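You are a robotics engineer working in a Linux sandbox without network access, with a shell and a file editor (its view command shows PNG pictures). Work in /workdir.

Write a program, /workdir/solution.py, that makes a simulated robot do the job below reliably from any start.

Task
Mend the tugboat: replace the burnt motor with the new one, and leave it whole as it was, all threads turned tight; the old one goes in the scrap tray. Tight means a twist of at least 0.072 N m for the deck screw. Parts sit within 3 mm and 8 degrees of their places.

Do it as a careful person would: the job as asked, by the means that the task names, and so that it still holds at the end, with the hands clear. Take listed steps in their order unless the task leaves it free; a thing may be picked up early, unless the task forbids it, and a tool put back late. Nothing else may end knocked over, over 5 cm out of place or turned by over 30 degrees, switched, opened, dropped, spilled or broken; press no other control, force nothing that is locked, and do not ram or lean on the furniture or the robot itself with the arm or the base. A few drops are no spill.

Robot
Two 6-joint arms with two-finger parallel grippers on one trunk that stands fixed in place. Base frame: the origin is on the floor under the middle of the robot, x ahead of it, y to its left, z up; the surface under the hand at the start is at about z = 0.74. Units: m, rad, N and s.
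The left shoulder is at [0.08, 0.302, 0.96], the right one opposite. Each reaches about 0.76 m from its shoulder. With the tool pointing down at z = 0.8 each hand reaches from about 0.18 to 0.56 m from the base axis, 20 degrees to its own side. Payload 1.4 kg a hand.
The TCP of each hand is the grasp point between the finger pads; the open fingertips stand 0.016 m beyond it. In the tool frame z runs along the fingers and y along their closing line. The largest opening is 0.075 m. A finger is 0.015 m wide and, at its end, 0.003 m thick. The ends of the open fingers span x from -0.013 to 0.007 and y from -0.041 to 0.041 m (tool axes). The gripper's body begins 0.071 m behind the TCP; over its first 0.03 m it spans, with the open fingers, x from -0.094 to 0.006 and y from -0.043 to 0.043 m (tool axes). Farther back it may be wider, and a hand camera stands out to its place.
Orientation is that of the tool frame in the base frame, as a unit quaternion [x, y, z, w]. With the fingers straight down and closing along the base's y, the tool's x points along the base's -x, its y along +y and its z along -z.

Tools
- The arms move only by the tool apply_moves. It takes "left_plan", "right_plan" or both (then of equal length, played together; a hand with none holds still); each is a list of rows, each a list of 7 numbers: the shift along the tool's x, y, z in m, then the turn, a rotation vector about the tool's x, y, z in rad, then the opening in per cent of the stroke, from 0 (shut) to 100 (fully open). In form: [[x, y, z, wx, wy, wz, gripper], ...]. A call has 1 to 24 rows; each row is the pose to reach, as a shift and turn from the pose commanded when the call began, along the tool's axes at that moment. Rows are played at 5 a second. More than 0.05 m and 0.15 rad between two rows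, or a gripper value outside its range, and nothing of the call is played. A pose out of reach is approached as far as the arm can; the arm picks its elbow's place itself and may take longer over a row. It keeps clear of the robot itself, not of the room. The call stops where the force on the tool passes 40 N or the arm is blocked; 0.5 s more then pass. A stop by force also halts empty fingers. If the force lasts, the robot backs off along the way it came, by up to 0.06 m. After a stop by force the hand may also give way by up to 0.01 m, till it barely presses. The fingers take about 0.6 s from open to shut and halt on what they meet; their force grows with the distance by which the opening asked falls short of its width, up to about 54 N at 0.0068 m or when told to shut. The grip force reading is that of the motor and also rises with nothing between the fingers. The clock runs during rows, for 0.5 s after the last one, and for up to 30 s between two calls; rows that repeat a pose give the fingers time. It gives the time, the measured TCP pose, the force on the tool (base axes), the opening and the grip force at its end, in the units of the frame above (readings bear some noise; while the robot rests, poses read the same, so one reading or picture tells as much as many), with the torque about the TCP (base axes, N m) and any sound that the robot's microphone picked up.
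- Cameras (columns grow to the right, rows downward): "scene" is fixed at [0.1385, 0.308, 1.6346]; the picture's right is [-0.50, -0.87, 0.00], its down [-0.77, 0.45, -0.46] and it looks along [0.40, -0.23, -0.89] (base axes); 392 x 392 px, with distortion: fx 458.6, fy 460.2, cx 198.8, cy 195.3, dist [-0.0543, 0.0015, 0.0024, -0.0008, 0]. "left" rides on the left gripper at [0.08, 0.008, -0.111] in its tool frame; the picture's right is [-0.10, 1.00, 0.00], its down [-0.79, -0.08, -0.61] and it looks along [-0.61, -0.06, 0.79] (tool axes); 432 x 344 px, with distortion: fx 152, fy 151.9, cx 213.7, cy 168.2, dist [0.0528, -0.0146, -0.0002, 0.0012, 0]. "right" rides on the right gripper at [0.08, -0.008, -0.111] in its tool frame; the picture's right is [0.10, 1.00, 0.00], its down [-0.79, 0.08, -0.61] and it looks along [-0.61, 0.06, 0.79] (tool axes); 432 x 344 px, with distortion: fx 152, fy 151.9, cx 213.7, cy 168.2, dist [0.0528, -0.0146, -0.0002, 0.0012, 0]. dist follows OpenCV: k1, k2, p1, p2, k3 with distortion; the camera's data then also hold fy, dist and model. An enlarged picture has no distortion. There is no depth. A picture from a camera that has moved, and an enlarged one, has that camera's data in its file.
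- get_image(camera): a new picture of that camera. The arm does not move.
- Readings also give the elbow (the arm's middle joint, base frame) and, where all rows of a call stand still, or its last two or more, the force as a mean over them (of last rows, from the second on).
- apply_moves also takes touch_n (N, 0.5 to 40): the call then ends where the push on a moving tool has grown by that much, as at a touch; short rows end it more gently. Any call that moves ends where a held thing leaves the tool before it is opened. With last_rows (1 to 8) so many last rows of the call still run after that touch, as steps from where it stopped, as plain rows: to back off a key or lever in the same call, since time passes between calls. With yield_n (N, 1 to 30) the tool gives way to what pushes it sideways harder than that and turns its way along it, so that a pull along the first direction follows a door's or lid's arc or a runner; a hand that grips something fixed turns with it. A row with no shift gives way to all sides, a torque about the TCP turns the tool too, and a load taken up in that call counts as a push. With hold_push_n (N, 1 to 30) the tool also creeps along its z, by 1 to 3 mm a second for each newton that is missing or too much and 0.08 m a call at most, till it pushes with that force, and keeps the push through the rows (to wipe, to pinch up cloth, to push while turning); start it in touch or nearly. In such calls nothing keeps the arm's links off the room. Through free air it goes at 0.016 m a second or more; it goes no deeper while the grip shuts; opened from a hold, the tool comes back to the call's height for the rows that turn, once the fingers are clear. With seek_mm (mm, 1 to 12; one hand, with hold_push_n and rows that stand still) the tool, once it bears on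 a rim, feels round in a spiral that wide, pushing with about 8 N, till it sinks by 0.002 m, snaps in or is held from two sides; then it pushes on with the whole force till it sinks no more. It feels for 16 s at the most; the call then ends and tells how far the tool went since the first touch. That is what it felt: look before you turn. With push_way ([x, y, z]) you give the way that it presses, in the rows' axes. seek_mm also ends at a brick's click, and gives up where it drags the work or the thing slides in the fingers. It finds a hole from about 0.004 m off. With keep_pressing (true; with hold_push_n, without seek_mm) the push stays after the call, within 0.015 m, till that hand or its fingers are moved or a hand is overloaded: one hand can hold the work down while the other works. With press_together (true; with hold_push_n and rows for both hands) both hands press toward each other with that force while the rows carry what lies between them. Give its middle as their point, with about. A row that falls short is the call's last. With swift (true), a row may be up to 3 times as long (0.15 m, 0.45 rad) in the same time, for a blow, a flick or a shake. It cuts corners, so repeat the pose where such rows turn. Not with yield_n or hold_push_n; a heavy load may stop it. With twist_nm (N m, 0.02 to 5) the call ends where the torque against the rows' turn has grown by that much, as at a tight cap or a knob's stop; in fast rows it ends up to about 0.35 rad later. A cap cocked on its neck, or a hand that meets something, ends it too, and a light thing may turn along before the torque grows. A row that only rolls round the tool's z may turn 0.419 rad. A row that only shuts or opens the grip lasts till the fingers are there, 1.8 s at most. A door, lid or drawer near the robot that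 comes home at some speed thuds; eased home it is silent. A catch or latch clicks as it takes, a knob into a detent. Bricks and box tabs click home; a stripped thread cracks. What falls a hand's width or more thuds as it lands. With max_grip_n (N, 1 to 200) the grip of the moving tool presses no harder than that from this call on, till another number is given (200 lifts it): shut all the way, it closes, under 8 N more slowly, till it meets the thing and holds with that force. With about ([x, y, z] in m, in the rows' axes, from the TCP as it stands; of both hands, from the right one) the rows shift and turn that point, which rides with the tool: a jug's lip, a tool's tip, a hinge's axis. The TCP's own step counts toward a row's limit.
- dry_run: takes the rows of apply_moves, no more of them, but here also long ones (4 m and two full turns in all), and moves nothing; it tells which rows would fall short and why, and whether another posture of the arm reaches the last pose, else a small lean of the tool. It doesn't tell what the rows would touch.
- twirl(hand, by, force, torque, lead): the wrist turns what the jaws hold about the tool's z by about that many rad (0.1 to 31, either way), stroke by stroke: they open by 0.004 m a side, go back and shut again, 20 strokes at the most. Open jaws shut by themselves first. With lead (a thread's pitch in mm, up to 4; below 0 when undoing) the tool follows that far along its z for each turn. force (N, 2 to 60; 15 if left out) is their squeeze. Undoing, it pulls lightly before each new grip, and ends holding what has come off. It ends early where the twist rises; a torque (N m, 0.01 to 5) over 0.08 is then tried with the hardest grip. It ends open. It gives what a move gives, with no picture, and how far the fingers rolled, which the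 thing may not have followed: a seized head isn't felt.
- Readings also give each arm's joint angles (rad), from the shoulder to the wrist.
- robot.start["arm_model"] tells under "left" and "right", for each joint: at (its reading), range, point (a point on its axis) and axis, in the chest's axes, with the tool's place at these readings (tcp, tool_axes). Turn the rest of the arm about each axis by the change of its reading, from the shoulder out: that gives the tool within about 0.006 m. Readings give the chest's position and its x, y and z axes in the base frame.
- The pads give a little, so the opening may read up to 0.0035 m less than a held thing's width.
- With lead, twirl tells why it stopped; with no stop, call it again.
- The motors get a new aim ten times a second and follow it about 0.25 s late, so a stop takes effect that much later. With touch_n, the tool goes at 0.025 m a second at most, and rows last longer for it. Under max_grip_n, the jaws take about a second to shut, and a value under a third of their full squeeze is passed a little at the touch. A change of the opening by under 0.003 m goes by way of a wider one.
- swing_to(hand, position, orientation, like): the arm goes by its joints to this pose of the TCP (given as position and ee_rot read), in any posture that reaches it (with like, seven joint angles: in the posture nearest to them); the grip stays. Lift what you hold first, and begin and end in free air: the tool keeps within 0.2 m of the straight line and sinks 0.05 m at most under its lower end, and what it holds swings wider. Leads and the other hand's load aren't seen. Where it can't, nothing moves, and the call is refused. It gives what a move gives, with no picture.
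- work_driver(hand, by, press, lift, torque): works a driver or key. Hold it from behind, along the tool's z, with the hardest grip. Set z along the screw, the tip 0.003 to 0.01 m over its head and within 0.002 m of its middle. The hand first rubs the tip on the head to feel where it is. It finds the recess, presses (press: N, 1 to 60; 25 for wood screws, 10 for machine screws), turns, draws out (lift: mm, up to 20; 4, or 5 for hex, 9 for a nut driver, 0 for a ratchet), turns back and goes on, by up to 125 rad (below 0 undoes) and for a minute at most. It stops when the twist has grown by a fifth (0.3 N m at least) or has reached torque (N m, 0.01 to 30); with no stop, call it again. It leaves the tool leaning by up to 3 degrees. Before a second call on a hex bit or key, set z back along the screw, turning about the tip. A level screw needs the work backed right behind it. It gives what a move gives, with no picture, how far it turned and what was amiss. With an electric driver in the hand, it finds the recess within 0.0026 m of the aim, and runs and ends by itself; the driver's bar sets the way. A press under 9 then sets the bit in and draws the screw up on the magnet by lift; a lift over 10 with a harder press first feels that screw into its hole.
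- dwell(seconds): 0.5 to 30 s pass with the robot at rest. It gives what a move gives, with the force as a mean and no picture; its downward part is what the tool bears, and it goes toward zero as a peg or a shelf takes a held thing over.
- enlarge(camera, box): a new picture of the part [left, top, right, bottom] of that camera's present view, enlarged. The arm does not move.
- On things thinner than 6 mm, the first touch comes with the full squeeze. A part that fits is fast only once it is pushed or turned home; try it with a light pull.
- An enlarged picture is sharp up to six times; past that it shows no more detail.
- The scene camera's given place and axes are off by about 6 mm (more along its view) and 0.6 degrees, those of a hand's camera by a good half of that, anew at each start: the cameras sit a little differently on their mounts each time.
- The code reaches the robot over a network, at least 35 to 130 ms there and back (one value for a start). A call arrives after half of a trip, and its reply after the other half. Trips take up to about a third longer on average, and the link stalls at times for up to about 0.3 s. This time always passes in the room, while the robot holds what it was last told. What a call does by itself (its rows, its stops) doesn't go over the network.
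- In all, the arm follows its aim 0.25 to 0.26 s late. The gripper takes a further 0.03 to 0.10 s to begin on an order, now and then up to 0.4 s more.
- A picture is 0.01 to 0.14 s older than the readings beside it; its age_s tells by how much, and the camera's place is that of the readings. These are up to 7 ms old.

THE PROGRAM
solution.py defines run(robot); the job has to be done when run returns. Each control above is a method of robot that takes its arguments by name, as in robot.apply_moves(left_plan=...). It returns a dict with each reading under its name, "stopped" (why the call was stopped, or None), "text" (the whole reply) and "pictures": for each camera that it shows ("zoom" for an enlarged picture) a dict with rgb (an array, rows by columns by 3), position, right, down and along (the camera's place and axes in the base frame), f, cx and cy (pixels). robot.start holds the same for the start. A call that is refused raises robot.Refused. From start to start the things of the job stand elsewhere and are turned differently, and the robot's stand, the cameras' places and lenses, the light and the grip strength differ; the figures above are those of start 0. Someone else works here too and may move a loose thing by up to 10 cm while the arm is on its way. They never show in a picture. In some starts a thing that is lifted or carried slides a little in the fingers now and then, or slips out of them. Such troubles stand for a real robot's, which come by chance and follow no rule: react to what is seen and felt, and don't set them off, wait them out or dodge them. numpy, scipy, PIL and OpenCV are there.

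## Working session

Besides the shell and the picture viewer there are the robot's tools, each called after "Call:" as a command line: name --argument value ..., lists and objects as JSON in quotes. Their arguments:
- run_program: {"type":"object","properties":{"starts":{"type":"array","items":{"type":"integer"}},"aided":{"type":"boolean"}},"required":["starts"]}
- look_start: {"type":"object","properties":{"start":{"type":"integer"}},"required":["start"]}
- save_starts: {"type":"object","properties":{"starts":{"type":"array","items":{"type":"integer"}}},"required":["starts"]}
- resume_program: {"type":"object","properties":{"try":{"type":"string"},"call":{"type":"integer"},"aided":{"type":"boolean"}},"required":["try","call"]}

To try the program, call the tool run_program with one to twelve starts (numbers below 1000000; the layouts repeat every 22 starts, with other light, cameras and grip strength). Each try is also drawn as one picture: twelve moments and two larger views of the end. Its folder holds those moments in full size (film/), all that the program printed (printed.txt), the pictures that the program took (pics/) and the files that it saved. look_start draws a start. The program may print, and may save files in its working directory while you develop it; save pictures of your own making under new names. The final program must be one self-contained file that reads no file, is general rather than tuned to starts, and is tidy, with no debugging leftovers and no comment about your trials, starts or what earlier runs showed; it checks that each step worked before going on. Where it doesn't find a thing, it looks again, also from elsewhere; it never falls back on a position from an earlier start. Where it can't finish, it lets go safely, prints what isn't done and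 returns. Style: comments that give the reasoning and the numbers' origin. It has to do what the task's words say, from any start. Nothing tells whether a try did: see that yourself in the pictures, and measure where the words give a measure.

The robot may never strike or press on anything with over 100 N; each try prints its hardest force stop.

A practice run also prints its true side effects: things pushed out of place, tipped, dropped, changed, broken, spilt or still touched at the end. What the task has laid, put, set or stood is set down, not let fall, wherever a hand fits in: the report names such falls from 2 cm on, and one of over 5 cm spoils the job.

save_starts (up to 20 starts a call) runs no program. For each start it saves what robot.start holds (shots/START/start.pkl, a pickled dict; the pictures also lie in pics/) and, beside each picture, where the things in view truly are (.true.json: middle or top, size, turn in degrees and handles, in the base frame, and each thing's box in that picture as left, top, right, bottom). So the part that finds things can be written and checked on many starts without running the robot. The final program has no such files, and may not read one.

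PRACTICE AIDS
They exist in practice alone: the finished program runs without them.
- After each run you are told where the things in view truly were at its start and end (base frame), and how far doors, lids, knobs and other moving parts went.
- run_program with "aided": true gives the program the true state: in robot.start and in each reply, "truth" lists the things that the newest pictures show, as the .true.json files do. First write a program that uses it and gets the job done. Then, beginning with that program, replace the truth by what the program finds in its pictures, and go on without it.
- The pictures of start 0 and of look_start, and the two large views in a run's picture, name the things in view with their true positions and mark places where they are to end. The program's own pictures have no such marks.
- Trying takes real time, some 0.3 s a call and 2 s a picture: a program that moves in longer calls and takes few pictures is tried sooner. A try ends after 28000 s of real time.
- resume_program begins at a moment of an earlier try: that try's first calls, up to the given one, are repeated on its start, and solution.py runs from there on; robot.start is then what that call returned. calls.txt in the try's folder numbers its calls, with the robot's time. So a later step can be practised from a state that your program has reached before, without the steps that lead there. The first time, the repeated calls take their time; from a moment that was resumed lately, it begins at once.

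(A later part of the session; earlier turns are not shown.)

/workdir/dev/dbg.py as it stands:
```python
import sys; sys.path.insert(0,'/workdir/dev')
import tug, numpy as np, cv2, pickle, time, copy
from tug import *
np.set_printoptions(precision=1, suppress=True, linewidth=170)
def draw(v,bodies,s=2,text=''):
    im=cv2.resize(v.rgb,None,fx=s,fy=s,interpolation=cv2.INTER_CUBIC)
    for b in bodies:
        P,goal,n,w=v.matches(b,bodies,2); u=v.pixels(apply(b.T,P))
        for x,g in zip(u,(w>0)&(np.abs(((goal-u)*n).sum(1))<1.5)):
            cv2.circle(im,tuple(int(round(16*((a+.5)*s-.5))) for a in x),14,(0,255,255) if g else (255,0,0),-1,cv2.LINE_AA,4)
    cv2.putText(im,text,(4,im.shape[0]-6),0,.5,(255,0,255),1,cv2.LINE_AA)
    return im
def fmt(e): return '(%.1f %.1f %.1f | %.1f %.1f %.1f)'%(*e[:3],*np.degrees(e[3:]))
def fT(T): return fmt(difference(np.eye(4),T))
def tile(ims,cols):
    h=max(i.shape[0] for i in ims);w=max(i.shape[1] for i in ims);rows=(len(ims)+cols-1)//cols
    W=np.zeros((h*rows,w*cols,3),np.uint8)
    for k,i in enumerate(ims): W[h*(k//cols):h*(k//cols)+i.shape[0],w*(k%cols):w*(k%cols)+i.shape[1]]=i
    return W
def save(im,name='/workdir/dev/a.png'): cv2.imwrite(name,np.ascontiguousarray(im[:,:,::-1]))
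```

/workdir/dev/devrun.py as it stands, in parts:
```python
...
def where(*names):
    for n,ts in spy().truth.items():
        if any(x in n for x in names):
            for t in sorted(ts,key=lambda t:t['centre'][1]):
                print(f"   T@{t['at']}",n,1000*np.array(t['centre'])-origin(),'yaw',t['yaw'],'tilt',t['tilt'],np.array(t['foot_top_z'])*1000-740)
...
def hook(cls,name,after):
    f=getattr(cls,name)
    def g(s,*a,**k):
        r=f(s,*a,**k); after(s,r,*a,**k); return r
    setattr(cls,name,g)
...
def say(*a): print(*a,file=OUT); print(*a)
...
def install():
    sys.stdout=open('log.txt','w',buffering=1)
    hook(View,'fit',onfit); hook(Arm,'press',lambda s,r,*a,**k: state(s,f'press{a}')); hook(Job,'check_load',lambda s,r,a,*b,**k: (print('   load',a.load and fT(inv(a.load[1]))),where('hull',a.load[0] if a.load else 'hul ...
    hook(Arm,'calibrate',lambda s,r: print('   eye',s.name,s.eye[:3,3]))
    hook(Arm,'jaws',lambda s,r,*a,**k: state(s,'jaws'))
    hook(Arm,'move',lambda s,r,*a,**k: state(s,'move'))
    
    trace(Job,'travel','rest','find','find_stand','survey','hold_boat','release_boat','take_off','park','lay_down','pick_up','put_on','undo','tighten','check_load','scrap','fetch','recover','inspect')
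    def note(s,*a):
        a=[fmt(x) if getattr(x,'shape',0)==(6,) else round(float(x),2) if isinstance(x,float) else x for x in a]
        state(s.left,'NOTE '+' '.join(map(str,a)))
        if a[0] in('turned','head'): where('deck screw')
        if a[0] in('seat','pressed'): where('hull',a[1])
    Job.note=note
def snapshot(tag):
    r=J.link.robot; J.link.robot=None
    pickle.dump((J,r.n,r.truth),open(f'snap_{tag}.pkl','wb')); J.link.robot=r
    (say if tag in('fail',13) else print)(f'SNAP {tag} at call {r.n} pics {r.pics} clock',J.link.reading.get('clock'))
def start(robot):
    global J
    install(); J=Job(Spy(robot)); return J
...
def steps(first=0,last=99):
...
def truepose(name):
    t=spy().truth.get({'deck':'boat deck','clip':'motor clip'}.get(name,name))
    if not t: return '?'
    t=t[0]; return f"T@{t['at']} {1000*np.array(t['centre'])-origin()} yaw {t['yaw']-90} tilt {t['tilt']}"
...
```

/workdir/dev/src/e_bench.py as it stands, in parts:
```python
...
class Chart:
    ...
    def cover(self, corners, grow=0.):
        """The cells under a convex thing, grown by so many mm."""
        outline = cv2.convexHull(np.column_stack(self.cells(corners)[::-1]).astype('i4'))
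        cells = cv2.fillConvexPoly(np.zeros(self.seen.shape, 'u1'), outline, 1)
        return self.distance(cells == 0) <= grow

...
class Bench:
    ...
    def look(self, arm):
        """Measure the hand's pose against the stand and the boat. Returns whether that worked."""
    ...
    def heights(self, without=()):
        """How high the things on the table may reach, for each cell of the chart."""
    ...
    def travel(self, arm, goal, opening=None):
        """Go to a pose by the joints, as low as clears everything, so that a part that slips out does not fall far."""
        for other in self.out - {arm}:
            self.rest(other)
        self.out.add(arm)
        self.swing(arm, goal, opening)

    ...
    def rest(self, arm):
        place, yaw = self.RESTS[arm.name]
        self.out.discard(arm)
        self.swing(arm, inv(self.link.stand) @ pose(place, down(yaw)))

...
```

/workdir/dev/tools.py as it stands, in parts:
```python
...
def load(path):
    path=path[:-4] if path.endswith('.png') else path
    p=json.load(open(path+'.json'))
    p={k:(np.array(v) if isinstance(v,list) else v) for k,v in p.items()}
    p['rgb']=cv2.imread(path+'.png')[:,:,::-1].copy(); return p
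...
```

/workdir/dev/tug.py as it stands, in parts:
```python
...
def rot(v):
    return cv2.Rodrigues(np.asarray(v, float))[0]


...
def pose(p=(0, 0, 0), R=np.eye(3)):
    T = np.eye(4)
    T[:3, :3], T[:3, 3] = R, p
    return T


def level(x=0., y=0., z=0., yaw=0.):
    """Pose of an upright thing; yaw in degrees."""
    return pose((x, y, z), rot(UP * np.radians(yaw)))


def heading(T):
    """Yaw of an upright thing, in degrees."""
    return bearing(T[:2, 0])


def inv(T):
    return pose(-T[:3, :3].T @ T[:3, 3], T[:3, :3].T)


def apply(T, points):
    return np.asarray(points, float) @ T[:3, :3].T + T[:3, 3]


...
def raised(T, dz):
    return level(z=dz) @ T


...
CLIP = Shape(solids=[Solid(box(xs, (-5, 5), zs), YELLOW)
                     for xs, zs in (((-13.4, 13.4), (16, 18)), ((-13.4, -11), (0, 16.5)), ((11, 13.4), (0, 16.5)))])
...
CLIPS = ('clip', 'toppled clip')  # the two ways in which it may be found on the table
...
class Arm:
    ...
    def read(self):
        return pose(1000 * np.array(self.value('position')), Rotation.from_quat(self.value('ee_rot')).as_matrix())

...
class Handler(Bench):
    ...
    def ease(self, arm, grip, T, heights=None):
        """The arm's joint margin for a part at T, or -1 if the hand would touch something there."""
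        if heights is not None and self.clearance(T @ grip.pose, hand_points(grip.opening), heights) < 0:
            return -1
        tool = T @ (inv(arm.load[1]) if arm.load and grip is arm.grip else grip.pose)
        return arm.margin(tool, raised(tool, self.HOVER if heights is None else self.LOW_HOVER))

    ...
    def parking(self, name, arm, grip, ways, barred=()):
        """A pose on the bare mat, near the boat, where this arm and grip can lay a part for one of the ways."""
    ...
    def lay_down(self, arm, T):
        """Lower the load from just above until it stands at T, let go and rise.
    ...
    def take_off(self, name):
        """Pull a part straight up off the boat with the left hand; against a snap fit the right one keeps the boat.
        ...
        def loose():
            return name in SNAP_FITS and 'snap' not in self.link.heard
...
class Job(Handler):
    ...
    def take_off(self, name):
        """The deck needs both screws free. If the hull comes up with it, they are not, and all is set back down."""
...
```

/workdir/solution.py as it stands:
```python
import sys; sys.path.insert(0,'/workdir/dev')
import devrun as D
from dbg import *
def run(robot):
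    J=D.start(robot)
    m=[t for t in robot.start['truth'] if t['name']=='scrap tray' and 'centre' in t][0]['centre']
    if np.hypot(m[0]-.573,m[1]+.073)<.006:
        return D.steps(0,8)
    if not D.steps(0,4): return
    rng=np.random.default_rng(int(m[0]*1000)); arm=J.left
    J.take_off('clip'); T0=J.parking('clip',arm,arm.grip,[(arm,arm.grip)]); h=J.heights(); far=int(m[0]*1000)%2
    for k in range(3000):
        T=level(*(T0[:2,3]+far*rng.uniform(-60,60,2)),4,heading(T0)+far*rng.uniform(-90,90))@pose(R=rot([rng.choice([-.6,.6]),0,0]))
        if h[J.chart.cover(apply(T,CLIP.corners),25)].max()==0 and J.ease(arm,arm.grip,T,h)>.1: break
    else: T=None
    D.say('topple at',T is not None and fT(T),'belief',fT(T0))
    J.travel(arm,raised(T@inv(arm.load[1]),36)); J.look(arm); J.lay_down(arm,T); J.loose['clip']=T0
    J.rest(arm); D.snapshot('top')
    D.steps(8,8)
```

```bash
cd /workdir; cp solution.py /tmp/stub_069.py; cp dev/final_v3.py solution.py; grep -v '^      v' runs/069_start58/log.txt | sed -n '/===== 8/,$p' | cut -c1-200 | grep -v ' move ' | head -50; echo ======; grep -v '^      v' runs/069_start75/log.txt | sed -n '/===== 8/,$p' | grep -v ' move \| jaws ' | cut -c1-230 | head -90
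```

```text
===== 8 put the clip on
#282 fetch clip
#282 .pick_up clip left Grip(yaw 90 pitch -0 skew 0) False
#282 ..travel left (-94.0 -60.0 60.5 | 103.2 -147.4 -0.0) 36
   LOC clip False (-94.0 -60.0 0.0 | 0.0 0.0 -20.0) T@285 [-116.  -78.    5.] yaw -43.0 tilt 90 unsure 0.9 elbow 1.81
#286 ..find clip
Traceback (most recent call last):
  File "/workdir/dev/devrun.py", line 88, in g
    try: f()
         ~^^
  File "/workdir/dev/tug.py", line 1769, in install_clip
    self.install('clip')
    ~~~~~~~~~~~~^^^^^^^^
  File "/workdir/dev/tug.py", line 1750, in install
    self.fetch(name, lambda: self.home_ways(name))
    ~~~~~~~~~~^^^^^^^^^^^^^^^^^^^^^^^^^^^^^^^^^^^^
  File "/workdir/dev/devrun.py", line 44, in g
    try: return f(s,*a,**k)
                ~^^^^^^^^^^
  File "/workdir/dev/tug.py", line 1409, in fetch
    self.pick_up(name, *way, bool(tried))
    ~~~~~~~~~~~~^^^^^^^^^^^^^^^^^^^^^^^^^
  File "/workdir/dev/devrun.py", line 44, in g
    try: return f(s,*a,**k)
                ~^^^^^^^^^^
  File "/workdir/dev/tug.py", line 1374, in pick_up
    return self.find(name)
           ~~~~~~~~~^^^^^^
  File "/workdir/dev/devrun.py", line 35, in g
    r=f(s,*a,**k); after(s,r,*a,**k); return r
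                   ~~~~~^^^^^^^^^^^^
  File "/workdir/dev/devrun.py", line 111, in <lambda>
    hook(Job,'find',lambda s,r,name: print('   FOUND',name,fT(s.loose[name]@level(0,4.2*('motor' in name))),truepose(name)))
                                                              ~~~~~~~^^^^^^
KeyError: 'clip'
  #297 step 8 KeyError('clip')
SNAP err297 at call 297 pics 67 clock 525.5
Traceback (most recent call last):
  File "/workdir/dev/devrun.py", line 90, in steps
    if not J.attempt(text,g): raise Failed('gave up at '+text)
           ~~~~~~~~~^^^^^^^^
  File "/workdir/dev/tug.py", line 1816, in attempt
    step()
    ~~~~^^
  File "/workdir/dev/devrun.py", line 88, in g
    try: f()
         ~^^
  File "/workdir/dev/tug.py", line 1769, in install_clip
    self.install('clip')
    ~~~~~~~~~~~~^^^^^^^^
======
===== 8 put the clip on
#440 fetch clip
#440 .pick_up clip left Grip(yaw 90 pitch -0 skew 0) False
#440 ..travel left (-80.2 115.0 60.5 | 126.9 -127.7 -0.0) 36
   LOC clip True (-79.4 114.8 1.0 | 0.0 0.0 0.1) T@443 [-79. 114.   9.] yaw -180.0 tilt 0 unsure 0.6 elbow 2.34
   LOC clip True (-79.4 113.7 1.1 | 0.0 0.0 -0.2) T@446 [-79. 114.   9.] yaw -180.0 tilt 0 unsure 0.7 elbow 2.33
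#451 ..check_load left
   #452 NOTE load clip 0.97 (-0.4 0.0 0.7 | 0.1 1.7 -0.2) left tip [-77.5 113.5  43.6] off (1.8 -0.3 1.5 | 0.1 -0.3 0.2) F [-0.5  0.5 -4.4] M [0.02, -0.07, 0.01] gap 26.5 ff 16.6
   load (0.1 -1.8 24.1 | -126.6 126.6 2.4)
   T@451 tugboat hull [-1. -1. 35.] yaw -90.0 tilt 0 [ 8. 63.]
   T@451 motor clip [-77. 115.  44.] yaw -90.0 tilt 1 [34. 53.]
#452 put_on clip True
#452 .travel left (-0.2 27.1 93.3 | -126.8 126.3 2.5)
#455 .check_load left
   #456 NOTE load clip 0.8 (-0.4 -0.2 0.3 | 0.9 0.6 0.5) left tip [-2.4 27.  77. ] off (-2.0 -1.5 -1.0 | -0.3 0.3 -0.2) F [-5.2  1.9  2. ] M [-0.02, 0.09, -0.05] gap 26.5 ff 16.0
   load (0.3 -1.3 23.8 | 127.9 -126.2 -2.1)
   T@455 tugboat hull [-1. -1. 35.] yaw -90.0 tilt 0 [ 8. 63.]
   T@455 motor clip [-2. 29. 77.] yaw -90.0 tilt 2 [68. 86.]
   #462 NOTE down clip left tip [-1.4 26.7 33.8] off (-0.6 -1.1 1.4 | -0.3 -0.1 0.1) F [-1.3  1.   5.3] M [0.08, 0.08, -0.06] gap 26.5 ff 16.2
   #463 press(4, 0) left tip [-1.8 27.2 33.4] off (-1.0 -0.5 -0.4 | -0.1 0.0 0.0) F [-2.1 -0.2  2.1] M [0.03, 0.01, -0.01] gap 26.5 ff 16.6
   #464 press(8, 4) left tip [-1.9 27.1 33.4] off (-1.1 -0.7 -0.0 | 0.0 0.1 -0.0) F [1.1 0.1 4.2] M [-0.06, 0.03, -0.02] gap 26.5 ff 17.2
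   #465 ! heard: snap
   #465 press(12, 8) left tip [-2.5 27.3 32.1] off (-1.7 -0.5 -1.3 | 0.1 0.2 -0.0) F [-3.8  1.5  6.1] M [-0.13, -0.07, -0.04] gap 26.5 ff 16.1
   #466 press(2, 12) left tip [-1.2 27.2 33.2] off (-0.4 -0.5 1.1 | -0.2 -0.2 0.2) F [4.  0.4 3.3] M [0.01, 0.03, -0.01] gap 26.5 ff 16.5
   #467 press(2, 2) left tip [-1.4 27.5 32.8] off (-0.6 -0.2 -0.4 | -0.2 -0.2 0.2) F [ 1.5 -0.5  1.3] M [0.0, -0.08, 0.04] gap 26.5 ff 16.3
   #467 NOTE pressed clip (-0.5 -0.3 0.4 | -0.2 -0.2 0.2) left tip [-1.4 27.5 32.8] off (-0.6 -0.2 -0.4 | -0.2 -0.2 0.2) F [ 1.5 -0.5  1.3] M [0.0, -0.08, 0.04] gap 26.5 ff 16.3
   T@466 tugboat hull [-1. -1. 35.] yaw -90.0 tilt 0 [ 8. 63.]
   T@466 motor clip [-1. 29. 33.] yaw -89.0 tilt 1 [24. 43.]
The clip has snapped home.
SNAP 8 at call 469 pics 111 clock 736.2
   T@468 new motor [-1. 33. 32.] yaw 90.0 tilt 0 [24. 39.]
   T@468 tugboat hull [-1. -1. 35.] yaw -90.0 tilt 0 [ 8. 63.]
   T@468 wheelhouse [-93.  35.  16.] yaw -90.0 tilt 0 [ 0. 33.]
   T@468 boat deck [97. 35. 21.] yaw -91.0 tilt 0 [ 0. 42.]
   T@468 scrap tray [ 159. -249.   12.] yaw -135.0 tilt 0 [ 0. 25.]
   T@468 deck screw [90. -1.  5.] yaw 64.0 tilt 0 [ 0. 11.]
   T@468 deck screw [106. 104.   6.] yaw 48.0 tilt 0 [ 0. 11.]
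   T@468 motor clip [-1. 29. 33.] yaw -89.0 tilt 0 [24. 42.]
   T@390 burnt motor [ 142. -236.   12.] yaw 144.0 tilt 0 [ 4. 19.]
```

```bash
cd /workdir; grep -E "LOC .* False|FOUND|Failed" runs/069_start75/log.txt | cut -c1-200; python3 - <<'EOF'
p='/workdir/dev/devrun.py'; s=open(p).read()
a="""    hook(Job,'find',lambda s,r,name: print('   FOUND',name,fT(s.loose[name]@level(0,4.2*('motor' in name))),truepose(name)))"""
b="""    hook(Job,'find',lambda s,r,name: [print('   FOUND',n,fT(s.loose[n]@level(0,4.2*('motor' in n))),truepose(n)) for n in (CLIPS if name in CLIPS else [name]) if n in s.loose])"""
assert a in s; s=s.replace(a,b).replace("{'deck':'boat deck','clip':'motor clip'}","{'deck':'boat deck','clip':'motor clip','toppled clip':'motor clip'}")
s=s.replace("where('hull',a.load[0] if a.load else 'hull')","where('hull',a.load[0].replace('toppled ','') if a.load else 'hull')")
open(p,'w').write(s)
EOF
cat > solution.py <<'EOF'
import sys; sys.path.insert(0,'/workdir/dev')
import devrun as D
from dbg import *
def run(robot):
    J=D.start(robot)
    m=[t for t in robot.start['truth'] if t['name']=='scrap tray' and 'centre' in t][0]['centre']
    if not D.steps(0,4): return
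    rng=np.random.default_rng(int(m[0]*1000)); arm=J.left
    J.take_off('clip'); T0=J.parking('clip',arm,arm.grip,[(arm,arm.grip)]); h=J.heights(); far=int(m[0]*1000)%2
    for k in range(6000):
        far=far or k>20; r=60 if k<1500 else 200
        T=level(*(T0[:2,3]+far*rng.uniform(-r,r,2)),4,heading(T0)+far*rng.uniform(-90,90))@pose(R=rot([rng.choice([-.6,.6]),0,0]))
        if h[J.chart.cover(apply(T,CLIP.corners),25)].max()==0 and J.ease(arm,arm.grip,T,h)>.1: break
    D.say('topple at',fT(T),'belief',fT(T0))
    J.travel(arm,raised(T@inv(arm.load[1]),36)); J.look(arm); J.lay_down(arm,T); J.loose['clip']=T0
    J.rest(arm); D.snapshot('top')
    D.steps(8,8)
EOF
python3 -c "
import sys; sys.path.insert(0,'dev'); import devrun"
```

```text
   FOUND scrap tray (159.3 -249.4 0.0 | -0.0 -0.0 -134.8) T@0 [ 158. -249.   12.] yaw -225.0 tilt 0
   FOUND new motor (113.2 -128.2 7.5 | 0.0 0.0 122.2) T@21 [ 112. -128.    8.] yaw -238.0 tilt 0
   LOC new motor False (113.2 -128.2 7.5 | 0.0 0.0 122.2) T@344 [  57. -190.    8.] yaw -234.0 tilt 0 unsure 1.3 elbow 1.11
   FOUND new motor (59.4 -189.4 7.5 | 0.0 0.0 126.2) T@347 [  57. -190.    8.] yaw -234.0 tilt 0
```

Call:
run_program --starts '[58,59,60,61,69,75]' --aided true

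```text
start 58: the program ran to its end; ended at 669 s after 402 calls; force stops 0; side effects: none; picture: runs/070_start58/film.png
truly, at the start (base frame, m): tugboat hull middle [0.465, 0.126, 0.775], turned -90.0 degrees; new motor middle [0.593, 0.099, 0.748], turned 140.0 degrees; boat deck middle [0.465, 0.126, 0.805], turned -90.0 degrees; wheelhouse middle [0.465, 0.104, 0.808], turned -90.0 degrees; scrap tray top [0.539, -0.14, 0.744], turned -81.0 degrees; cross screwdriver middle [0.365, -0.185, 0.755], turned -53.0 degrees; scrap tray middle [0.539, -0.14, 0.752], turned -81.0 degrees; screw tray middle [0.575, 0.33, 0.746], turned -90.0 degrees
truly, at the end (base frame, m): tugboat hull middle [0.464, 0.125, 0.775], turned -90.0 degrees; new motor middle [0.593, 0.099, 0.748], turned 140.0 degrees; boat deck middle [0.386, 0.322, 0.761], turned -91.0 degrees; blue cell middle [0.48, 0.107, 0.769], turned -90.0 degrees; motor clip middle [0.464, 0.155, 0.773], turned -92.0 degrees; wheelhouse middle [0.371, 0.162, 0.756], turned -90.0 degrees; burnt motor middle [0.464, 0.158, 0.772], turned 90.0 degrees; scrap tray top [0.539, -0.14, 0.744], turned -81.0 degrees; screw tray middle [0.575, 0.33, 0.746], turned -90.0 degrees; cross screwdriver middle [0.365, -0.185, 0.755], turned -53.0 degrees; scrap tray middle [0.539, -0.14, 0.752], turned -81.0 degrees; tugboat leaflet middle [0.802, 0.086, 0.873], turned -84.0 degrees
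topple at (-105.4 -68.5 4.0 | 32.8 -12.7 -40.9) belief (-94.0 -60.0 -0.0 | 0.0 0.0 -20.0)
  #304 step 8 Failed('the clip turns out to lie on another side')

start 59: the program ran to its end; ended at 621 s after 381 calls; force stops 0; side effects: none; picture: runs/070_start59/film.png
truly, at the start (base frame, m): tugboat hull middle [0.465, 0.176, 0.775], turned -90.0 degrees; new motor middle [0.338, 0.023, 0.748], turned -75.0 degrees; boat deck middle [0.465, 0.176, 0.805], turned -90.0 degrees; wheelhouse middle [0.465, 0.154, 0.808], turned -90.0 degrees; scrap tray top [0.591, -0.005, 0.744], turned -107.0 degrees; cross screwdriver middle [0.435, -0.078, 0.755], turned -60.0 degrees; scrap tray middle [0.591, -0.005, 0.752], turned -107.0 degrees; screw tray middle [0.575, 0.38, 0.746], turned -90.0 degrees
truly, at the end (base frame, m): tugboat hull middle [0.465, 0.175, 0.775], turned -91.0 degrees; new motor middle [0.338, 0.023, 0.748], turned -75.0 degrees; boat deck middle [0.562, 0.211, 0.761], turned -91.0 degrees; blue cell middle [0.481, 0.157, 0.769], turned -91.0 degrees; motor clip middle [0.465, 0.205, 0.773], turned 89.0 degrees; deck screw middle [0.572, 0.281, 0.746], turned 46.0 degrees; deck screw middle [0.555, 0.175, 0.745], turned 39.0 degrees; wheelhouse middle [0.37, 0.211, 0.756], turned -90.0 degrees; burnt motor middle [0.465, 0.209, 0.772], turned 89.0 degrees; scrap tray top [0.591, -0.005, 0.744], turned -107.0 degrees; screw tray middle [0.575, 0.38, 0.746], turned -90.0 degrees; scrap tray middle [0.591, -0.005, 0.752], turned -107.0 degrees; cross screwdriver middle [0.435, -0.078, 0.755], turned -60.0 degrees; tugboat leaflet middle [0.781, 0.19, 0.873], turned -88.0 degrees
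topple at (-89.0 110.6 4.0 | -34.4 0.8 -2.6) belief (-78.0 116.0 -0.0 | 0.0 0.0 0.0)
  #300 step 8 Failed('the clip turns out to lie on another side')

start 60: the program ran to its end; ended at 625 s after 373 calls; force stops 0; side effects: none; picture: runs/070_start60/film.png
truly, at the start (base frame, m): tugboat hull middle [0.465, 0.176, 0.775], turned -90.0 degrees; new motor middle [0.434, -0.011, 0.748], turned 18.0 degrees; boat deck middle [0.465, 0.176, 0.805], turned -90.0 degrees; wheelhouse middle [0.465, 0.154, 0.808], turned -90.0 degrees; scrap tray top [0.625, -0.084, 0.744], turned 24.0 degrees; cross screwdriver middle [0.31, -0.082, 0.755], turned -85.0 degrees; screw tray middle [0.575, 0.38, 0.746], turned -90.0 degrees; scrap tray middle [0.625, -0.084, 0.752], turned 24.0 degrees; tugboat leaflet middle [0.757, 0.243, 0.873], turned -87.0 degrees
truly, at the end (base frame, m): tugboat hull middle [0.464, 0.175, 0.775], turned -91.0 degrees; new motor middle [0.434, -0.011, 0.748], turned 18.0 degrees; boat deck middle [0.562, 0.209, 0.761], turned -91.0 degrees; blue cell middle [0.48, 0.157, 0.769], turned -91.0 degrees; motor clip middle [0.464, 0.205, 0.773], turned 90.0 degrees; deck screw middle [0.57, 0.28, 0.746], turned 53.0 degrees; deck screw middle [0.555, 0.174, 0.745], turned 54.0 degrees; wheelhouse middle [0.371, 0.212, 0.756], turned -90.0 degrees; burnt motor middle [0.465, 0.208, 0.772], turned 89.0 degrees; scrap tray top [0.625, -0.084, 0.744], turned 24.0 degrees; screw tray middle [0.575, 0.38, 0.746], turned -90.0 degrees; tugboat leaflet middle [0.757, 0.243, 0.873], turned -87.0 degrees; cross screwdriver middle [0.31, -0.082, 0.755], turned -85.0 degrees; scrap tray middle [0.625, -0.084, 0.752], turned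 24.0 degrees
topple at (-99.2 117.1 4.0 | -33.2 -10.7 34.6) belief (-78.0 116.0 -0.0 | 0.0 0.0 0.0)
  #308 step 8 Failed('the clip turns out to lie on another side')

start 61: the program ran to its end; ended at 737 s after 464 calls; force stops 0; side effects: none; picture: runs/070_start61/film.png
truly, at the start (base frame, m): tugboat hull middle [0.515, 0.126, 0.775], turned -90.0 degrees; new motor middle [0.642, 0.23, 0.748], turned -7.0 degrees; boat deck middle [0.515, 0.126, 0.805], turned -90.0 degrees; wheelhouse middle [0.515, 0.104, 0.808], turned -90.0 degrees; scrap tray top [0.578, -0.164, 0.744], turned -60.0 degrees; cross screwdriver middle [0.443, -0.229, 0.755], turned -103.0 degrees; scrap tray middle [0.578, -0.164, 0.752], turned -60.0 degrees; screw tray middle [0.625, 0.33, 0.746], turned -90.0 degrees
truly, at the end (base frame, m): tugboat hull middle [0.514, 0.125, 0.775], turned -90.0 degrees; new motor middle [0.642, 0.23, 0.748], turned -7.0 degrees; boat deck middle [0.438, 0.322, 0.761], turned -91.0 degrees; blue cell middle [0.53, 0.107, 0.769], turned -90.0 degrees; motor clip middle [0.514, 0.155, 0.773], turned -90.0 degrees; wheelhouse middle [0.42, 0.162, 0.756], turned -90.0 degrees; burnt motor middle [0.514, 0.158, 0.772], turned 91.0 degrees; scrap tray top [0.578, -0.164, 0.744], turned -60.0 degrees; screw tray middle [0.625, 0.33, 0.746], turned -90.0 degrees; cross screwdriver middle [0.443, -0.229, 0.755], turned -103.0 degrees; scrap tray middle [0.578, -0.164, 0.752], turned -60.0 degrees; tugboat leaflet middle [0.871, 0.088, 0.873], turned -88.0 degrees
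topple at (-80.5 -40.0 4.0 | 28.5 -24.1 -77.8) belief (-94.0 -60.0 -0.0 | 0.0 0.0 -20.0)
  #308 step 8 Failed('the clip turns out to lie on another side')

start 69: the program ran to its end; ended at 729 s after 440 calls; force stops 0; side effects: none; picture: runs/070_start69/film.png
truly, at the start (base frame, m): tugboat hull middle [0.465, 0.026, 0.775], turned -90.0 degrees; new motor middle [0.589, -0.247, 0.748], turned 83.0 degrees; boat deck middle [0.465, 0.026, 0.805], turned -90.0 degrees; wheelhouse middle [0.465, 0.004, 0.808], turned -90.0 degrees; scrap tray top [0.457, -0.22, 0.744], turned 42.0 degrees; cross screwdriver middle [0.315, -0.195, 0.755], turned -107.0 degrees; scrap tray middle [0.457, -0.22, 0.752], turned 42.0 degrees; screw tray middle [0.575, 0.23, 0.746], turned -90.0 degrees
truly, at the end (base frame, m): tugboat hull middle [0.464, 0.025, 0.775], turned -89.0 degrees; new motor middle [0.589, -0.247, 0.748], turned 83.0 degrees; boat deck middle [0.385, 0.222, 0.761], turned -90.0 degrees; blue cell middle [0.481, 0.007, 0.769], turned -89.0 degrees; motor clip middle [0.464, 0.055, 0.773], turned -89.0 degrees; wheelhouse middle [0.37, 0.065, 0.756], turned -90.0 degrees; burnt motor middle [0.464, 0.058, 0.772], turned 91.0 degrees; scrap tray top [0.457, -0.22, 0.744], turned 42.0 degrees; screw tray middle [0.575, 0.23, 0.746], turned -90.0 degrees; cross screwdriver middle [0.315, -0.195, 0.755], turned -107.0 degrees; scrap tray middle [0.457, -0.22, 0.752], turned 42.0 degrees; tugboat leaflet middle [0.766, 0.086, 0.873], turned -101.0 degrees
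topple at (-153.9 -15.9 4.0 | 34.3 -2.9 -9.5) belief (-94.0 -44.0 -0.0 | 0.0 0.0 0.0)
  #335 step 8 Failed('the clip turns out to lie on another side')

start 75: the program ran to its end; ended at 634 s after 385 calls; force stops 0; side effects: none; picture: runs/070_start75/film.png
truly, at the start (base frame, m): tugboat hull middle [0.415, 0.176, 0.775], turned -90.0 degrees; new motor middle [0.527, 0.048, 0.748], turned -148.0 degrees; boat deck middle [0.415, 0.176, 0.805], turned -90.0 degrees; wheelhouse middle [0.415, 0.154, 0.808], turned -90.0 degrees; scrap tray top [0.573, -0.073, 0.744], turned -135.0 degrees; cross screwdriver middle [0.362, -0.091, 0.755], turned -96.0 degrees; screw tray middle [0.525, 0.38, 0.746], turned -90.0 degrees; scrap tray middle [0.573, -0.073, 0.752], turned -135.0 degrees; tugboat leaflet middle [0.694, 0.265, 0.873], turned -92.0 degrees
truly, at the end (base frame, m): tugboat hull middle [0.414, 0.175, 0.775], turned -90.0 degrees; new motor middle [0.527, 0.048, 0.748], turned -148.0 degrees; boat deck middle [0.512, 0.212, 0.761], turned -91.0 degrees; blue cell middle [0.43, 0.157, 0.769], turned -90.0 degrees; motor clip middle [0.414, 0.205, 0.773], turned -92.0 degrees; deck screw middle [0.521, 0.282, 0.746], turned 52.0 degrees; deck screw middle [0.506, 0.176, 0.745], turned 55.0 degrees; wheelhouse middle [0.322, 0.211, 0.756], turned -90.0 degrees; burnt motor middle [0.414, 0.208, 0.772], turned 89.0 degrees; scrap tray top [0.573, -0.073, 0.744], turned -135.0 degrees; screw tray middle [0.525, 0.38, 0.746], turned -90.0 degrees; tugboat leaflet middle [0.694, 0.265, 0.873], turned -92.0 degrees; cross screwdriver middle [0.362, -0.091, 0.755], turned -96.0 degrees; scrap tray middle [0.573, -0.073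, 0.752], turned -135.0 degrees
topple at (-72.4 168.9 4.0 | 34.3 -1.9 -6.3) belief (-78.0 116.0 -0.0 | 0.0 0.0 0.0)
  #300 step 8 Failed('the clip turns out to lie on another side')
```

```bash
cd /workdir; cp solution.py /tmp/stub_070.py; cp dev/final_v3.py solution.py; for s in 58 61 69 75; do echo "== $s"; sed -n '/===== 8/,$p' runs/070_start$s/log.txt | grep -E -B1 "LOC|FOUND|pick_up|NOTE (laid|load)|!|lay_down" | grep -vE "^--| move | jaws |travel|check_load|fetch" | sed 's/ cam (.*body/ /; s/ off (.*//; s/ unsure.*//' | cut -c1-150 | head -52; done
```

```text
== 58
#289 .pick_up clip left Grip(yaw 90 pitch -0 skew 0) False
      v49 12/103  (-110.3 -70.0 -0.1 | -0.0 -0.1 -40.1)
   LOC clip False (-94.0 -60.0 0.0 | 0.0 0.0 -20.0) T@292 [-116.  -78.    5.] yaw -42.0 tilt 90
      v59 15/108  (246.8 -84.4 0.5 | -0.0 0.0 96.1)
   FOUND toppled clip (-116.9 -77.2 0.0 | 0.0 0.0 -42.8) T@301 [-116.  -78.    5.] yaw -42.0 tilt 90
#305 .pick_up toppled clip left Grip(yaw 90 pitch -0 skew 0) False
      v61 81/110  (-117.2 -78.1 2.2 | -0.2 0.3 -42.9)
   LOC toppled clip True (-117.2 -78.1 2.2 | 0.0 0.0 -42.9) T@308 [-116.  -78.    5.] yaw -42.0 tilt 90
      v62 85/110  (-117.1 -78.2 2.7 | -0.3 0.2 -43.0)
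   LOC toppled clip True (-117.1 -78.2 2.7 | 0.0 0.0 -43.0) T@311 [-116.  -78.    5.] yaw -42.0 tilt 90
      v66 66/102  (-8.5 -0.4 20.9 | -130.9 118.6 -5.8)
   #317 NOTE load toppled clip 0.69 (-6.1 -0.3 2.6 | -1.4 1.3 7.2) left tip [-117.3  -78.1   40.8]
      v69 85/98  (-7.2 -0.5 21.1 | 133.5 -118.2 -3.9)
   #320 NOTE load toppled clip 0.79 (-5.3 -0.5 1.7 | 0.5 3.1 7.2) left tip [-173.6   78.1   43.4]
      v74 48/90  (-10.2 -0.8 23.2 | -127.9 118.7 -7.4)
   #325 NOTE load toppled clip 0.66 (-8.0 -0.8 4.6 | -1.1 1.8 4.0) left tip [-96.  -66.5  40.9]
      v79 53/89  (-10.1 -0.9 21.7 | -126.5 119.6 -3.6)
   #330 NOTE load toppled clip 0.62 (-7.6 -0.7 3.8 | -0.2 1.4 4.4) left tip [-174.2   74.9   43.6]
#334 ..lay_down left (-174.0 84.0 -0.0 | 0.0 0.0 0.0)
   #339 NOTE laid toppled clip left tip [-175.4   73.8    2. ]
#342 .pick_up toppled clip right Grip(yaw 90 pitch 50 skew 0) False
      v83 90/97  (-179.5 82.4 4.2 | 0.8 -0.2 2.3)
   LOC toppled clip True (-179.5 82.4 4.2 | 0.0 0.0 2.3) T@348 [-175.   82.    5.] yaw 2.0 tilt 90
      v84 88/95  (-177.6 81.6 4.2 | 0.7 -0.1 2.2)
   LOC toppled clip True (-177.6 81.6 4.2 | 0.0 0.0 2.2) T@351 [-175.   82.    5.] yaw 2.0 tilt 90
      v85 68/84  (5.4 0.2 20.0 | 95.9 -97.0 -46.0)
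   #357 NOTE load toppled clip 0.81 (-1.4 0.2 0.4 | -0.8 1.3 -0.5) left tip [-189.1  292.7  225.7]
      v89 48/83  (-6.9 0.1 24.3 | -99.8 99.8 -43.6)
   #361 NOTE load clip 0.71 (-1.7 -0.0 1.3 | 0.1 0.7 -0.2) left tip [-189.1  292.7  225.8]
#365 ..lay_down right (-94.0 -108.0 -0.0 | 0.0 0.0 45.0)
   #368 NOTE laid clip left tip [-189.1  292.7  225.8]
#371 .pick_up clip left Grip(yaw -90 pitch -0 skew 0) False
      v92 73/96  (-94.9 -109.3 1.5 | 0.2 0.3 44.8)
   LOC clip True (-94.9 -109.3 1.5 | 0.0 0.0 44.8) T@377 [ -94. -109.    9.] yaw -135.0 tilt 0
      v93 85/103  (-94.7 -108.8 2.2 | 0.2 0.3 44.9)
   LOC clip True (-94.7 -108.8 2.2 | 0.0 0.0 44.9) T@380 [ -94. -109.    9.] yaw -135.0 tilt 0
      v97 55/85  (-5.5 -1.1 26.1 | 126.7 123.2 6.3)
   #386 NOTE load clip 0.69 (-1.7 -0.4 -1.3 | 1.6 1.2 -1.2) left tip [ -95.  -109.    44.3]
      v99 71/95  (-0.3 -0.2 21.1 | -128.0 -124.6 0.3)
   #390 NOTE load clip 0.75 (-1.5 -0.3 -1.8 | 1.1 0.9 -1.4) left tip [ 2.9 29.6 77.3]
   #397 press(4, 0) left tip [-1.6 28.8 30.4]
   #398 ! heard: snap
== 61
#293 .pick_up clip left Grip(yaw 90 pitch -0 skew 0) False
      v49 11/93  (-91.9 -41.8 0.2 | -0.0 -0.0 -33.8)
   LOC clip False (-94.0 -60.0 0.0 | 0.0 0.0 -20.0) T@296 [-95. -42.   5.] yaw -81.0 tilt 90
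      v59 20/40  (-29.2 9.9 0.2 | 0.0 0.0 -90.1)
   FOUND toppled clip (-94.8 -41.6 0.0 | 0.0 0.0 -80.5) T@307 [-95. -42.   5.] yaw -81.0 tilt 90
#309 .pick_up toppled clip left Grip(yaw 90 pitch -0 skew 0) False
      v61 93/114  (-95.7 -41.8 1.7 | -0.4 0.3 -81.2)
   LOC toppled clip True (-95.7 -41.8 1.7 | 0.0 0.0 -81.2) T@312 [-95. -42.   5.] yaw -81.0 tilt 90
      v62 88/114  (-94.5 -41.3 2.0 | -0.4 0.3 -81.1)
   LOC toppled clip True (-94.5 -41.3 2.0 | 0.0 0.0 -81.1) T@315 [-95. -42.   5.] yaw -81.0 tilt 90
      v66 60/104  (-2.9 -0.0 20.3 | -124.9 123.3 -6.9)
   #321 NOTE load toppled clip 0.71 (-0.1 -0.0 0.7 | 0.9 0.8 0.2) left tip [-95.9 -43.   39.8]
      v67 91/105  (-2.3 -0.1 20.6 | 127.2 -127.0 -1.7)
   #324 NOTE load toppled clip 0.87 (-0.5 -0.2 1.5 | 0.9 1.1 0.3) left tip [-173.4   36.8   39.1]
#328 ..lay_down left (-174.0 36.0 -0.0 | 0.0 0.0 0.0)
   #332 NOTE laid toppled clip left tip [-175.1   34.1    2.2]
#335 .pick_up toppled clip right Grip(yaw 90 pitch 50 skew 0) False
      v71 89/96  (-170.9 41.3 1.2 | 1.3 -0.1 0.8)
   LOC toppled clip True (-170.9 41.3 1.2 | 0.0 0.0 0.8) T@340 [-175.   36.    5.] yaw 1.0 tilt 90
      v72 88/95  (-171.1 40.7 1.0 | 1.3 -0.1 0.6)
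   LOC toppled clip True (-171.1 40.7 1.0 | 0.0 0.0 0.6) T@343 [-175.   36.    5.] yaw 1.0 tilt 90
      v73 74/83  (4.7 0.1 20.0 | 97.3 -97.5 -46.3)
   #349 NOTE load toppled clip 0.89 (-0.7 0.1 0.4 | 0.0 0.5 -0.4) left tip [-263.5  303.   226.5]
      v74 62/83  (-5.2 -0.1 24.0 | -103.6 104.0 -37.4)
   #353 NOTE load clip 0.75 (-0.9 -0.0 0.8 | 0.3 -0.0 -0.0) left tip [-263.6  303.   226.7]
#357 ..lay_down right (-94.0 -124.0 -0.0 | 0.0 0.0 45.0)
   #360 NOTE laid clip left tip [-263.6  303.   226.6]
#363 .pick_up clip left Grip(yaw -90 pitch 10 skew 0) False
      v77 0/87  (-81.7 -136.0 0.2 | 0.0 0.0 45.0)
   LOC clip False (-95.1 -123.5 0.0 | 0.0 0.0 45.0) T@367 [-132. -183.    9.] yaw -135.0 tilt 0
      v87 28/100  (-130.6 -186.4 -0.2 | 0.0 -0.1 39.2)
   FOUND clip (-131.7 -183.0 0.0 | 0.0 0.0 44.4) T@380 [-132. -183.    9.] yaw -135.0 tilt 0
#381 .pick_up clip left Grip(yaw -90 pitch 30 skew 0) True
      v89 90/107  (-133.0 -182.2 0.2 | 0.2 0.1 44.9)
   LOC clip True (-133.0 -182.2 0.2 | 0.0 0.0 44.9) T@384 [-132. -183.    9.] yaw -135.0 tilt 0
      v90 88/108  (-132.1 -183.4 0.9 | 0.0 -0.1 45.0)
   LOC clip True (-132.1 -183.4 0.9 | 0.0 0.0 45.0) T@387 [-132. -183.    9.] yaw -135.0 tilt 0
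      v91 83/110  (4.0 -0.2 22.2 | -109.0 -111.7 28.0)
   #393 NOTE load clip 0.75 (-1.4 -0.1 0.7 | 1.2 -1.0 1.0) left tip [-130.3 -185.2   42.8]
      v96 64/102  (0.4 -0.4 26.2 | -114.1 -112.9 23.6)
   #397 NOTE load clip 0.65 (-0.7 -0.2 -0.1 | 0.8 -0.5 0.8) left tip [ 0.8 33.8 76.8]
      v102 45/98  (-2.2 -1.2 24.7 | -110.2 -112.7 26.2)
   #413 NOTE load clip 0.65 (-4.0 -0.2 -1.1 | 0.8 -0.2 1.0) left tip [-1.2 24.3 28.9]
      v107 45/93  (-4.8 -0.1 26.9 | -112.6 -115.6 22.9)
   #416 NOTE load clip 0.68 (-5.2 -0.2 0.4 | 0.5 -1.0 0.9) left tip [-1.1 24.5 65. ]
      v109 91/109  (1.6 -0.1 20.3 | -108.9 -111.0 29.3)
   #419 NOTE load clip 0.82 (-3.9 -0.1 -1.1 | 0.7 -0.1 0.9) left tip [-94.3 -43.3  40.1]
#423 .lay_down left (-94.0 -44.0 -0.0 | 0.0 0.0 0.0)
   #426 NOTE laid clip left tip [-95.1 -43.7   4. ]
#429 .pick_up clip left Grip(yaw 90 pitch -20 skew 0) False
      v112 81/101  (-94.8 -43.2 1.0 | -0.3 0.0 0.9)
   LOC clip True (-94.8 -43.2 1.0 | 0.0 0.0 0.9) T@433 [-95. -43.   9.] yaw -178.0 tilt 0
== 69
#320 .pick_up clip left Grip(yaw -90 pitch 10 skew 0) False
      v51 0/89  (-88.8 -63.0 0.3 | 0.0 0.0 -8.0)
   LOC clip False (-94.0 -44.0 0.0 | 0.0 0.0 0.0) T@321 [-154.  -27.    5.] yaw -10.0 tilt 90
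      v61 69/102  (-154.1 -26.9 1.0 | 0.0 0.0 -9.6)
   FOUND toppled clip (-154.2 -26.8 0.0 | 0.0 0.0 -9.6) T@334 [-154.  -27.    5.] yaw -10.0 tilt 90
#336 .pick_up toppled clip left Grip(yaw -90 pitch -0 skew 0) False
      v63 75/102  (-155.0 -25.9 1.4 | 0.4 0.0 -9.4)
   LOC toppled clip True (-155.0 -25.9 1.4 | 0.0 0.0 -9.4) T@339 [-154.  -27.    5.] yaw -10.0 tilt 90
      v64 81/103  (-154.4 -26.9 1.3 | 0.2 0.2 -9.8)
   LOC toppled clip True (-154.4 -26.9 1.3 | 0.0 0.0 -9.8) T@342 [-154.  -27.    5.] yaw -10.0 tilt 90
      v65 79/100  (2.3 -0.1 19.1 | -126.2 -127.5 -0.9)
   #348 NOTE load toppled clip 0.79 (0.2 -0.1 -0.0 | 0.6 -0.1 0.8) left tip [-152.9  -28.7   38.4]
      v66 81/101  (2.3 -0.1 19.0 | -126.6 -127.4 -0.8)
   #351 NOTE load toppled clip 0.8 (0.2 -0.0 -0.1 | 0.4 -0.2 0.6) left tip [-93.5 -45.7  40.9]
#355 ..lay_down left (-94.0 -44.0 -0.0 | 0.0 0.0 0.0)
   #357 NOTE laid toppled clip left tip [-94.3 -46.1   4.6]
#360 .pick_up toppled clip right Grip(yaw 90 pitch 50 skew 0) False
      v69 88/97  (-93.1 -43.8 -0.0 | 0.2 -0.1 0.7)
   LOC toppled clip True (-93.1 -43.8 -0.0 | 0.0 0.0 0.7) T@366 [-94. -44.   5.] yaw 1.0 tilt 90
      v70 87/95  (-92.9 -44.4 -0.2 | 0.2 -0.1 0.6)
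   LOC toppled clip True (-92.9 -44.4 -0.2 | 0.0 0.0 0.6) T@369 [-94. -44.   5.] yaw 1.0 tilt 90
      v71 70/85  (4.9 0.2 19.5 | 96.3 -96.6 -46.3)
   #375 NOTE load toppled clip 0.82 (-0.9 0.2 0.1 | -0.2 1.3 -0.5) left tip [-196.5  410.6  224.8]
      v72 65/87  (-5.7 0.1 25.1 | -105.0 104.5 -36.5)
   #379 NOTE load clip 0.75 (-1.9 0.1 2.0 | 0.3 1.0 -0.0) left tip [-196.5  410.5  224.9]
#383 ..lay_down right (-94.0 -76.0 -0.0 | 0.0 0.0 45.0)
   #386 NOTE laid clip left tip [-196.5  410.4  225. ]
#389 .pick_up clip left Grip(yaw -90 pitch 10 skew 0) False
      v75 0/90  (-73.0 -83.8 0.3 | 0.0 0.0 37.2)
   LOC clip False (-92.3 -75.7 0.0 | 0.0 0.0 45.2) T@395 [-164.  -66.    9.] yaw -142.0 tilt 0
      v85 15/55  (-26.0 -68.6 0.2 | -0.0 -0.0 -89.8)
   FOUND clip (-164.0 -66.3 0.0 | 0.0 0.0 38.1) T@403 [-164.  -66.    9.] yaw -142.0 tilt 0
#408 .pick_up clip left Grip(yaw -90 pitch 10 skew 0) True
      v87 92/98  (-162.8 -65.6 0.6 | 0.3 -0.0 38.5)
   LOC clip True (-162.8 -65.6 0.6 | 0.0 0.0 38.5) T@411 [-164.  -66.    9.] yaw -142.0 tilt 0
      v88 92/100  (-163.6 -66.1 0.9 | 0.3 0.2 38.3)
   LOC clip True (-163.6 -66.1 0.9 | 0.0 0.0 38.3) T@414 [-164.  -66.    9.] yaw -142.0 tilt 0
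      v89 85/100  (1.7 0.0 24.6 | -121.5 -121.3 11.6)
   #420 NOTE load clip 0.85 (-0.7 0.0 0.0 | 0.2 0.8 -0.1) left tip [-161.5  -67.    42.9]
      v91 86/100  (1.6 -0.2 24.6 | -121.0 -121.9 10.6)
   #424 NOTE load clip 0.86 (-0.7 -0.2 0.0 | 0.7 0.4 0.4) left tip [ 1.1 27.4 79.8]
   #434 NOTE down clip left tip [-0.6 27.3 34.5]
   #435 ! heard: snap
== 75
#285 .pick_up clip left Grip(yaw 90 pitch -0 skew 0) False
      v47 0/83  (-69.0 132.1 0.2 | 0.0 0.0 8.0)
   LOC clip False (-78.0 116.0 0.0 | 0.0 0.0 0.0) T@286 [-168.  151.    5.] yaw 26.0 tilt 90
      v57 14/108  (-33.5 41.6 0.0 | 0.0 -0.0 -84.0)
   FOUND toppled clip (-172.6 152.1 0.0 | 0.0 0.0 -9.3) T@297 [-172.  151.    5.] yaw -23.0 tilt 90
#301 .pick_up toppled clip left Grip(yaw 90 pitch -0 skew 0) False
      v59 112/113  (-173.0 151.8 1.1 | -0.6 -0.4 -9.5)
   LOC toppled clip True (-173.0 151.8 1.1 | 0.0 0.0 -9.5) T@304 [-172.  151.    5.] yaw -23.0 tilt 90
      v60 94/112  (-171.7 151.5 1.9 | -0.5 -0.1 -9.7)
   LOC toppled clip True (-171.7 151.5 1.9 | 0.0 0.0 -9.7) T@307 [-172.  151.    5.] yaw -23.0 tilt 90
      v61 80/106  (-3.0 0.2 19.3 | 124.8 -128.5 -0.0)
   #313 NOTE load toppled clip 0.75 (-1.0 0.2 -0.8 | -0.8 0.6 -1.2) left tip [-169.2  149.5   39.6]
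      v62 84/96  (-3.9 -0.3 20.9 | -127.0 126.8 3.6)
   #316 NOTE load toppled clip 0.88 (-1.9 -0.3 0.8 | 1.8 1.2 0.5) left tip [-125.   128.6   39. ]
#320 ..lay_down left (-126.0 132.0 -0.0 | 0.0 0.0 0.0)
   #324 NOTE laid toppled clip left tip [-129.2  125.7    2. ]
#327 .pick_up toppled clip right Grip(yaw 90 pitch 50 skew 0) False
      v66 78/86  (-122.8 132.8 5.7 | 1.1 0.1 0.8)
   LOC toppled clip True (-122.8 132.8 5.7 | 0.0 0.0 0.8) T@333 [-128.  129.    5.] yaw 0.0 tilt 90
      v67 49/55  (-122.1 132.8 4.7 | 1.2 0.3 1.2)
   LOC toppled clip True (-122.1 132.8 4.7 | 0.0 0.0 1.2) T@336 [-128.  129.    5.] yaw 0.0 tilt 90
      v68 71/84  (3.9 0.2 19.8 | 97.7 -97.9 -44.9)
   #342 NOTE load toppled clip 0.85 (-0.4 0.2 0.3 | -0.4 -0.7 -0.2) left tip [-142.1  259.   227.2]
      v69 70/85  (-5.5 0.2 23.1 | -103.7 103.8 -39.0)
   #346 NOTE load clip 0.82 (-0.2 0.2 -0.1 | -0.6 -0.9 -0.4) left tip [-142.1  259.   227.3]
#350 ..lay_down right (-110.0 -220.0 -0.0 | 0.0 0.0 20.0)
   #351 NOTE laid clip left tip [-142.1  259.3  227.3]
#354 .pick_up clip left Grip(yaw -90 pitch -0 skew 0) False
      v73 89/96  (-107.7 -224.2 5.9 | 0.4 0.7 20.2)
   LOC clip True (-107.7 -224.2 5.9 | 0.0 0.0 20.2) T@360 [-108. -220.    9.] yaw -160.0 tilt 0
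      v74 88/97  (-107.3 -223.7 6.3 | 0.5 0.5 20.4)
   LOC clip True (-107.3 -223.7 6.3 | 0.0 0.0 20.4) T@363 [-108. -220.    9.] yaw -160.0 tilt 0
      v78 66/85  (-4.3 -0.2 25.8 | 128.6 121.1 5.7)
   #369 NOTE load clip 0.7 (-1.5 -0.2 -0.8 | 1.1 0.2 -4.0) left tip [-106.1 -222.8   48.3]
      v80 68/92  (-0.3 -0.1 22.5 | 131.7 122.6 -0.7)
   #373 NOTE load clip 0.74 (-1.2 -0.1 -1.3 | 0.1 0.1 -4.6) left tip [-0.3 32.4 78.2]
   #379 ! heard: snap
```

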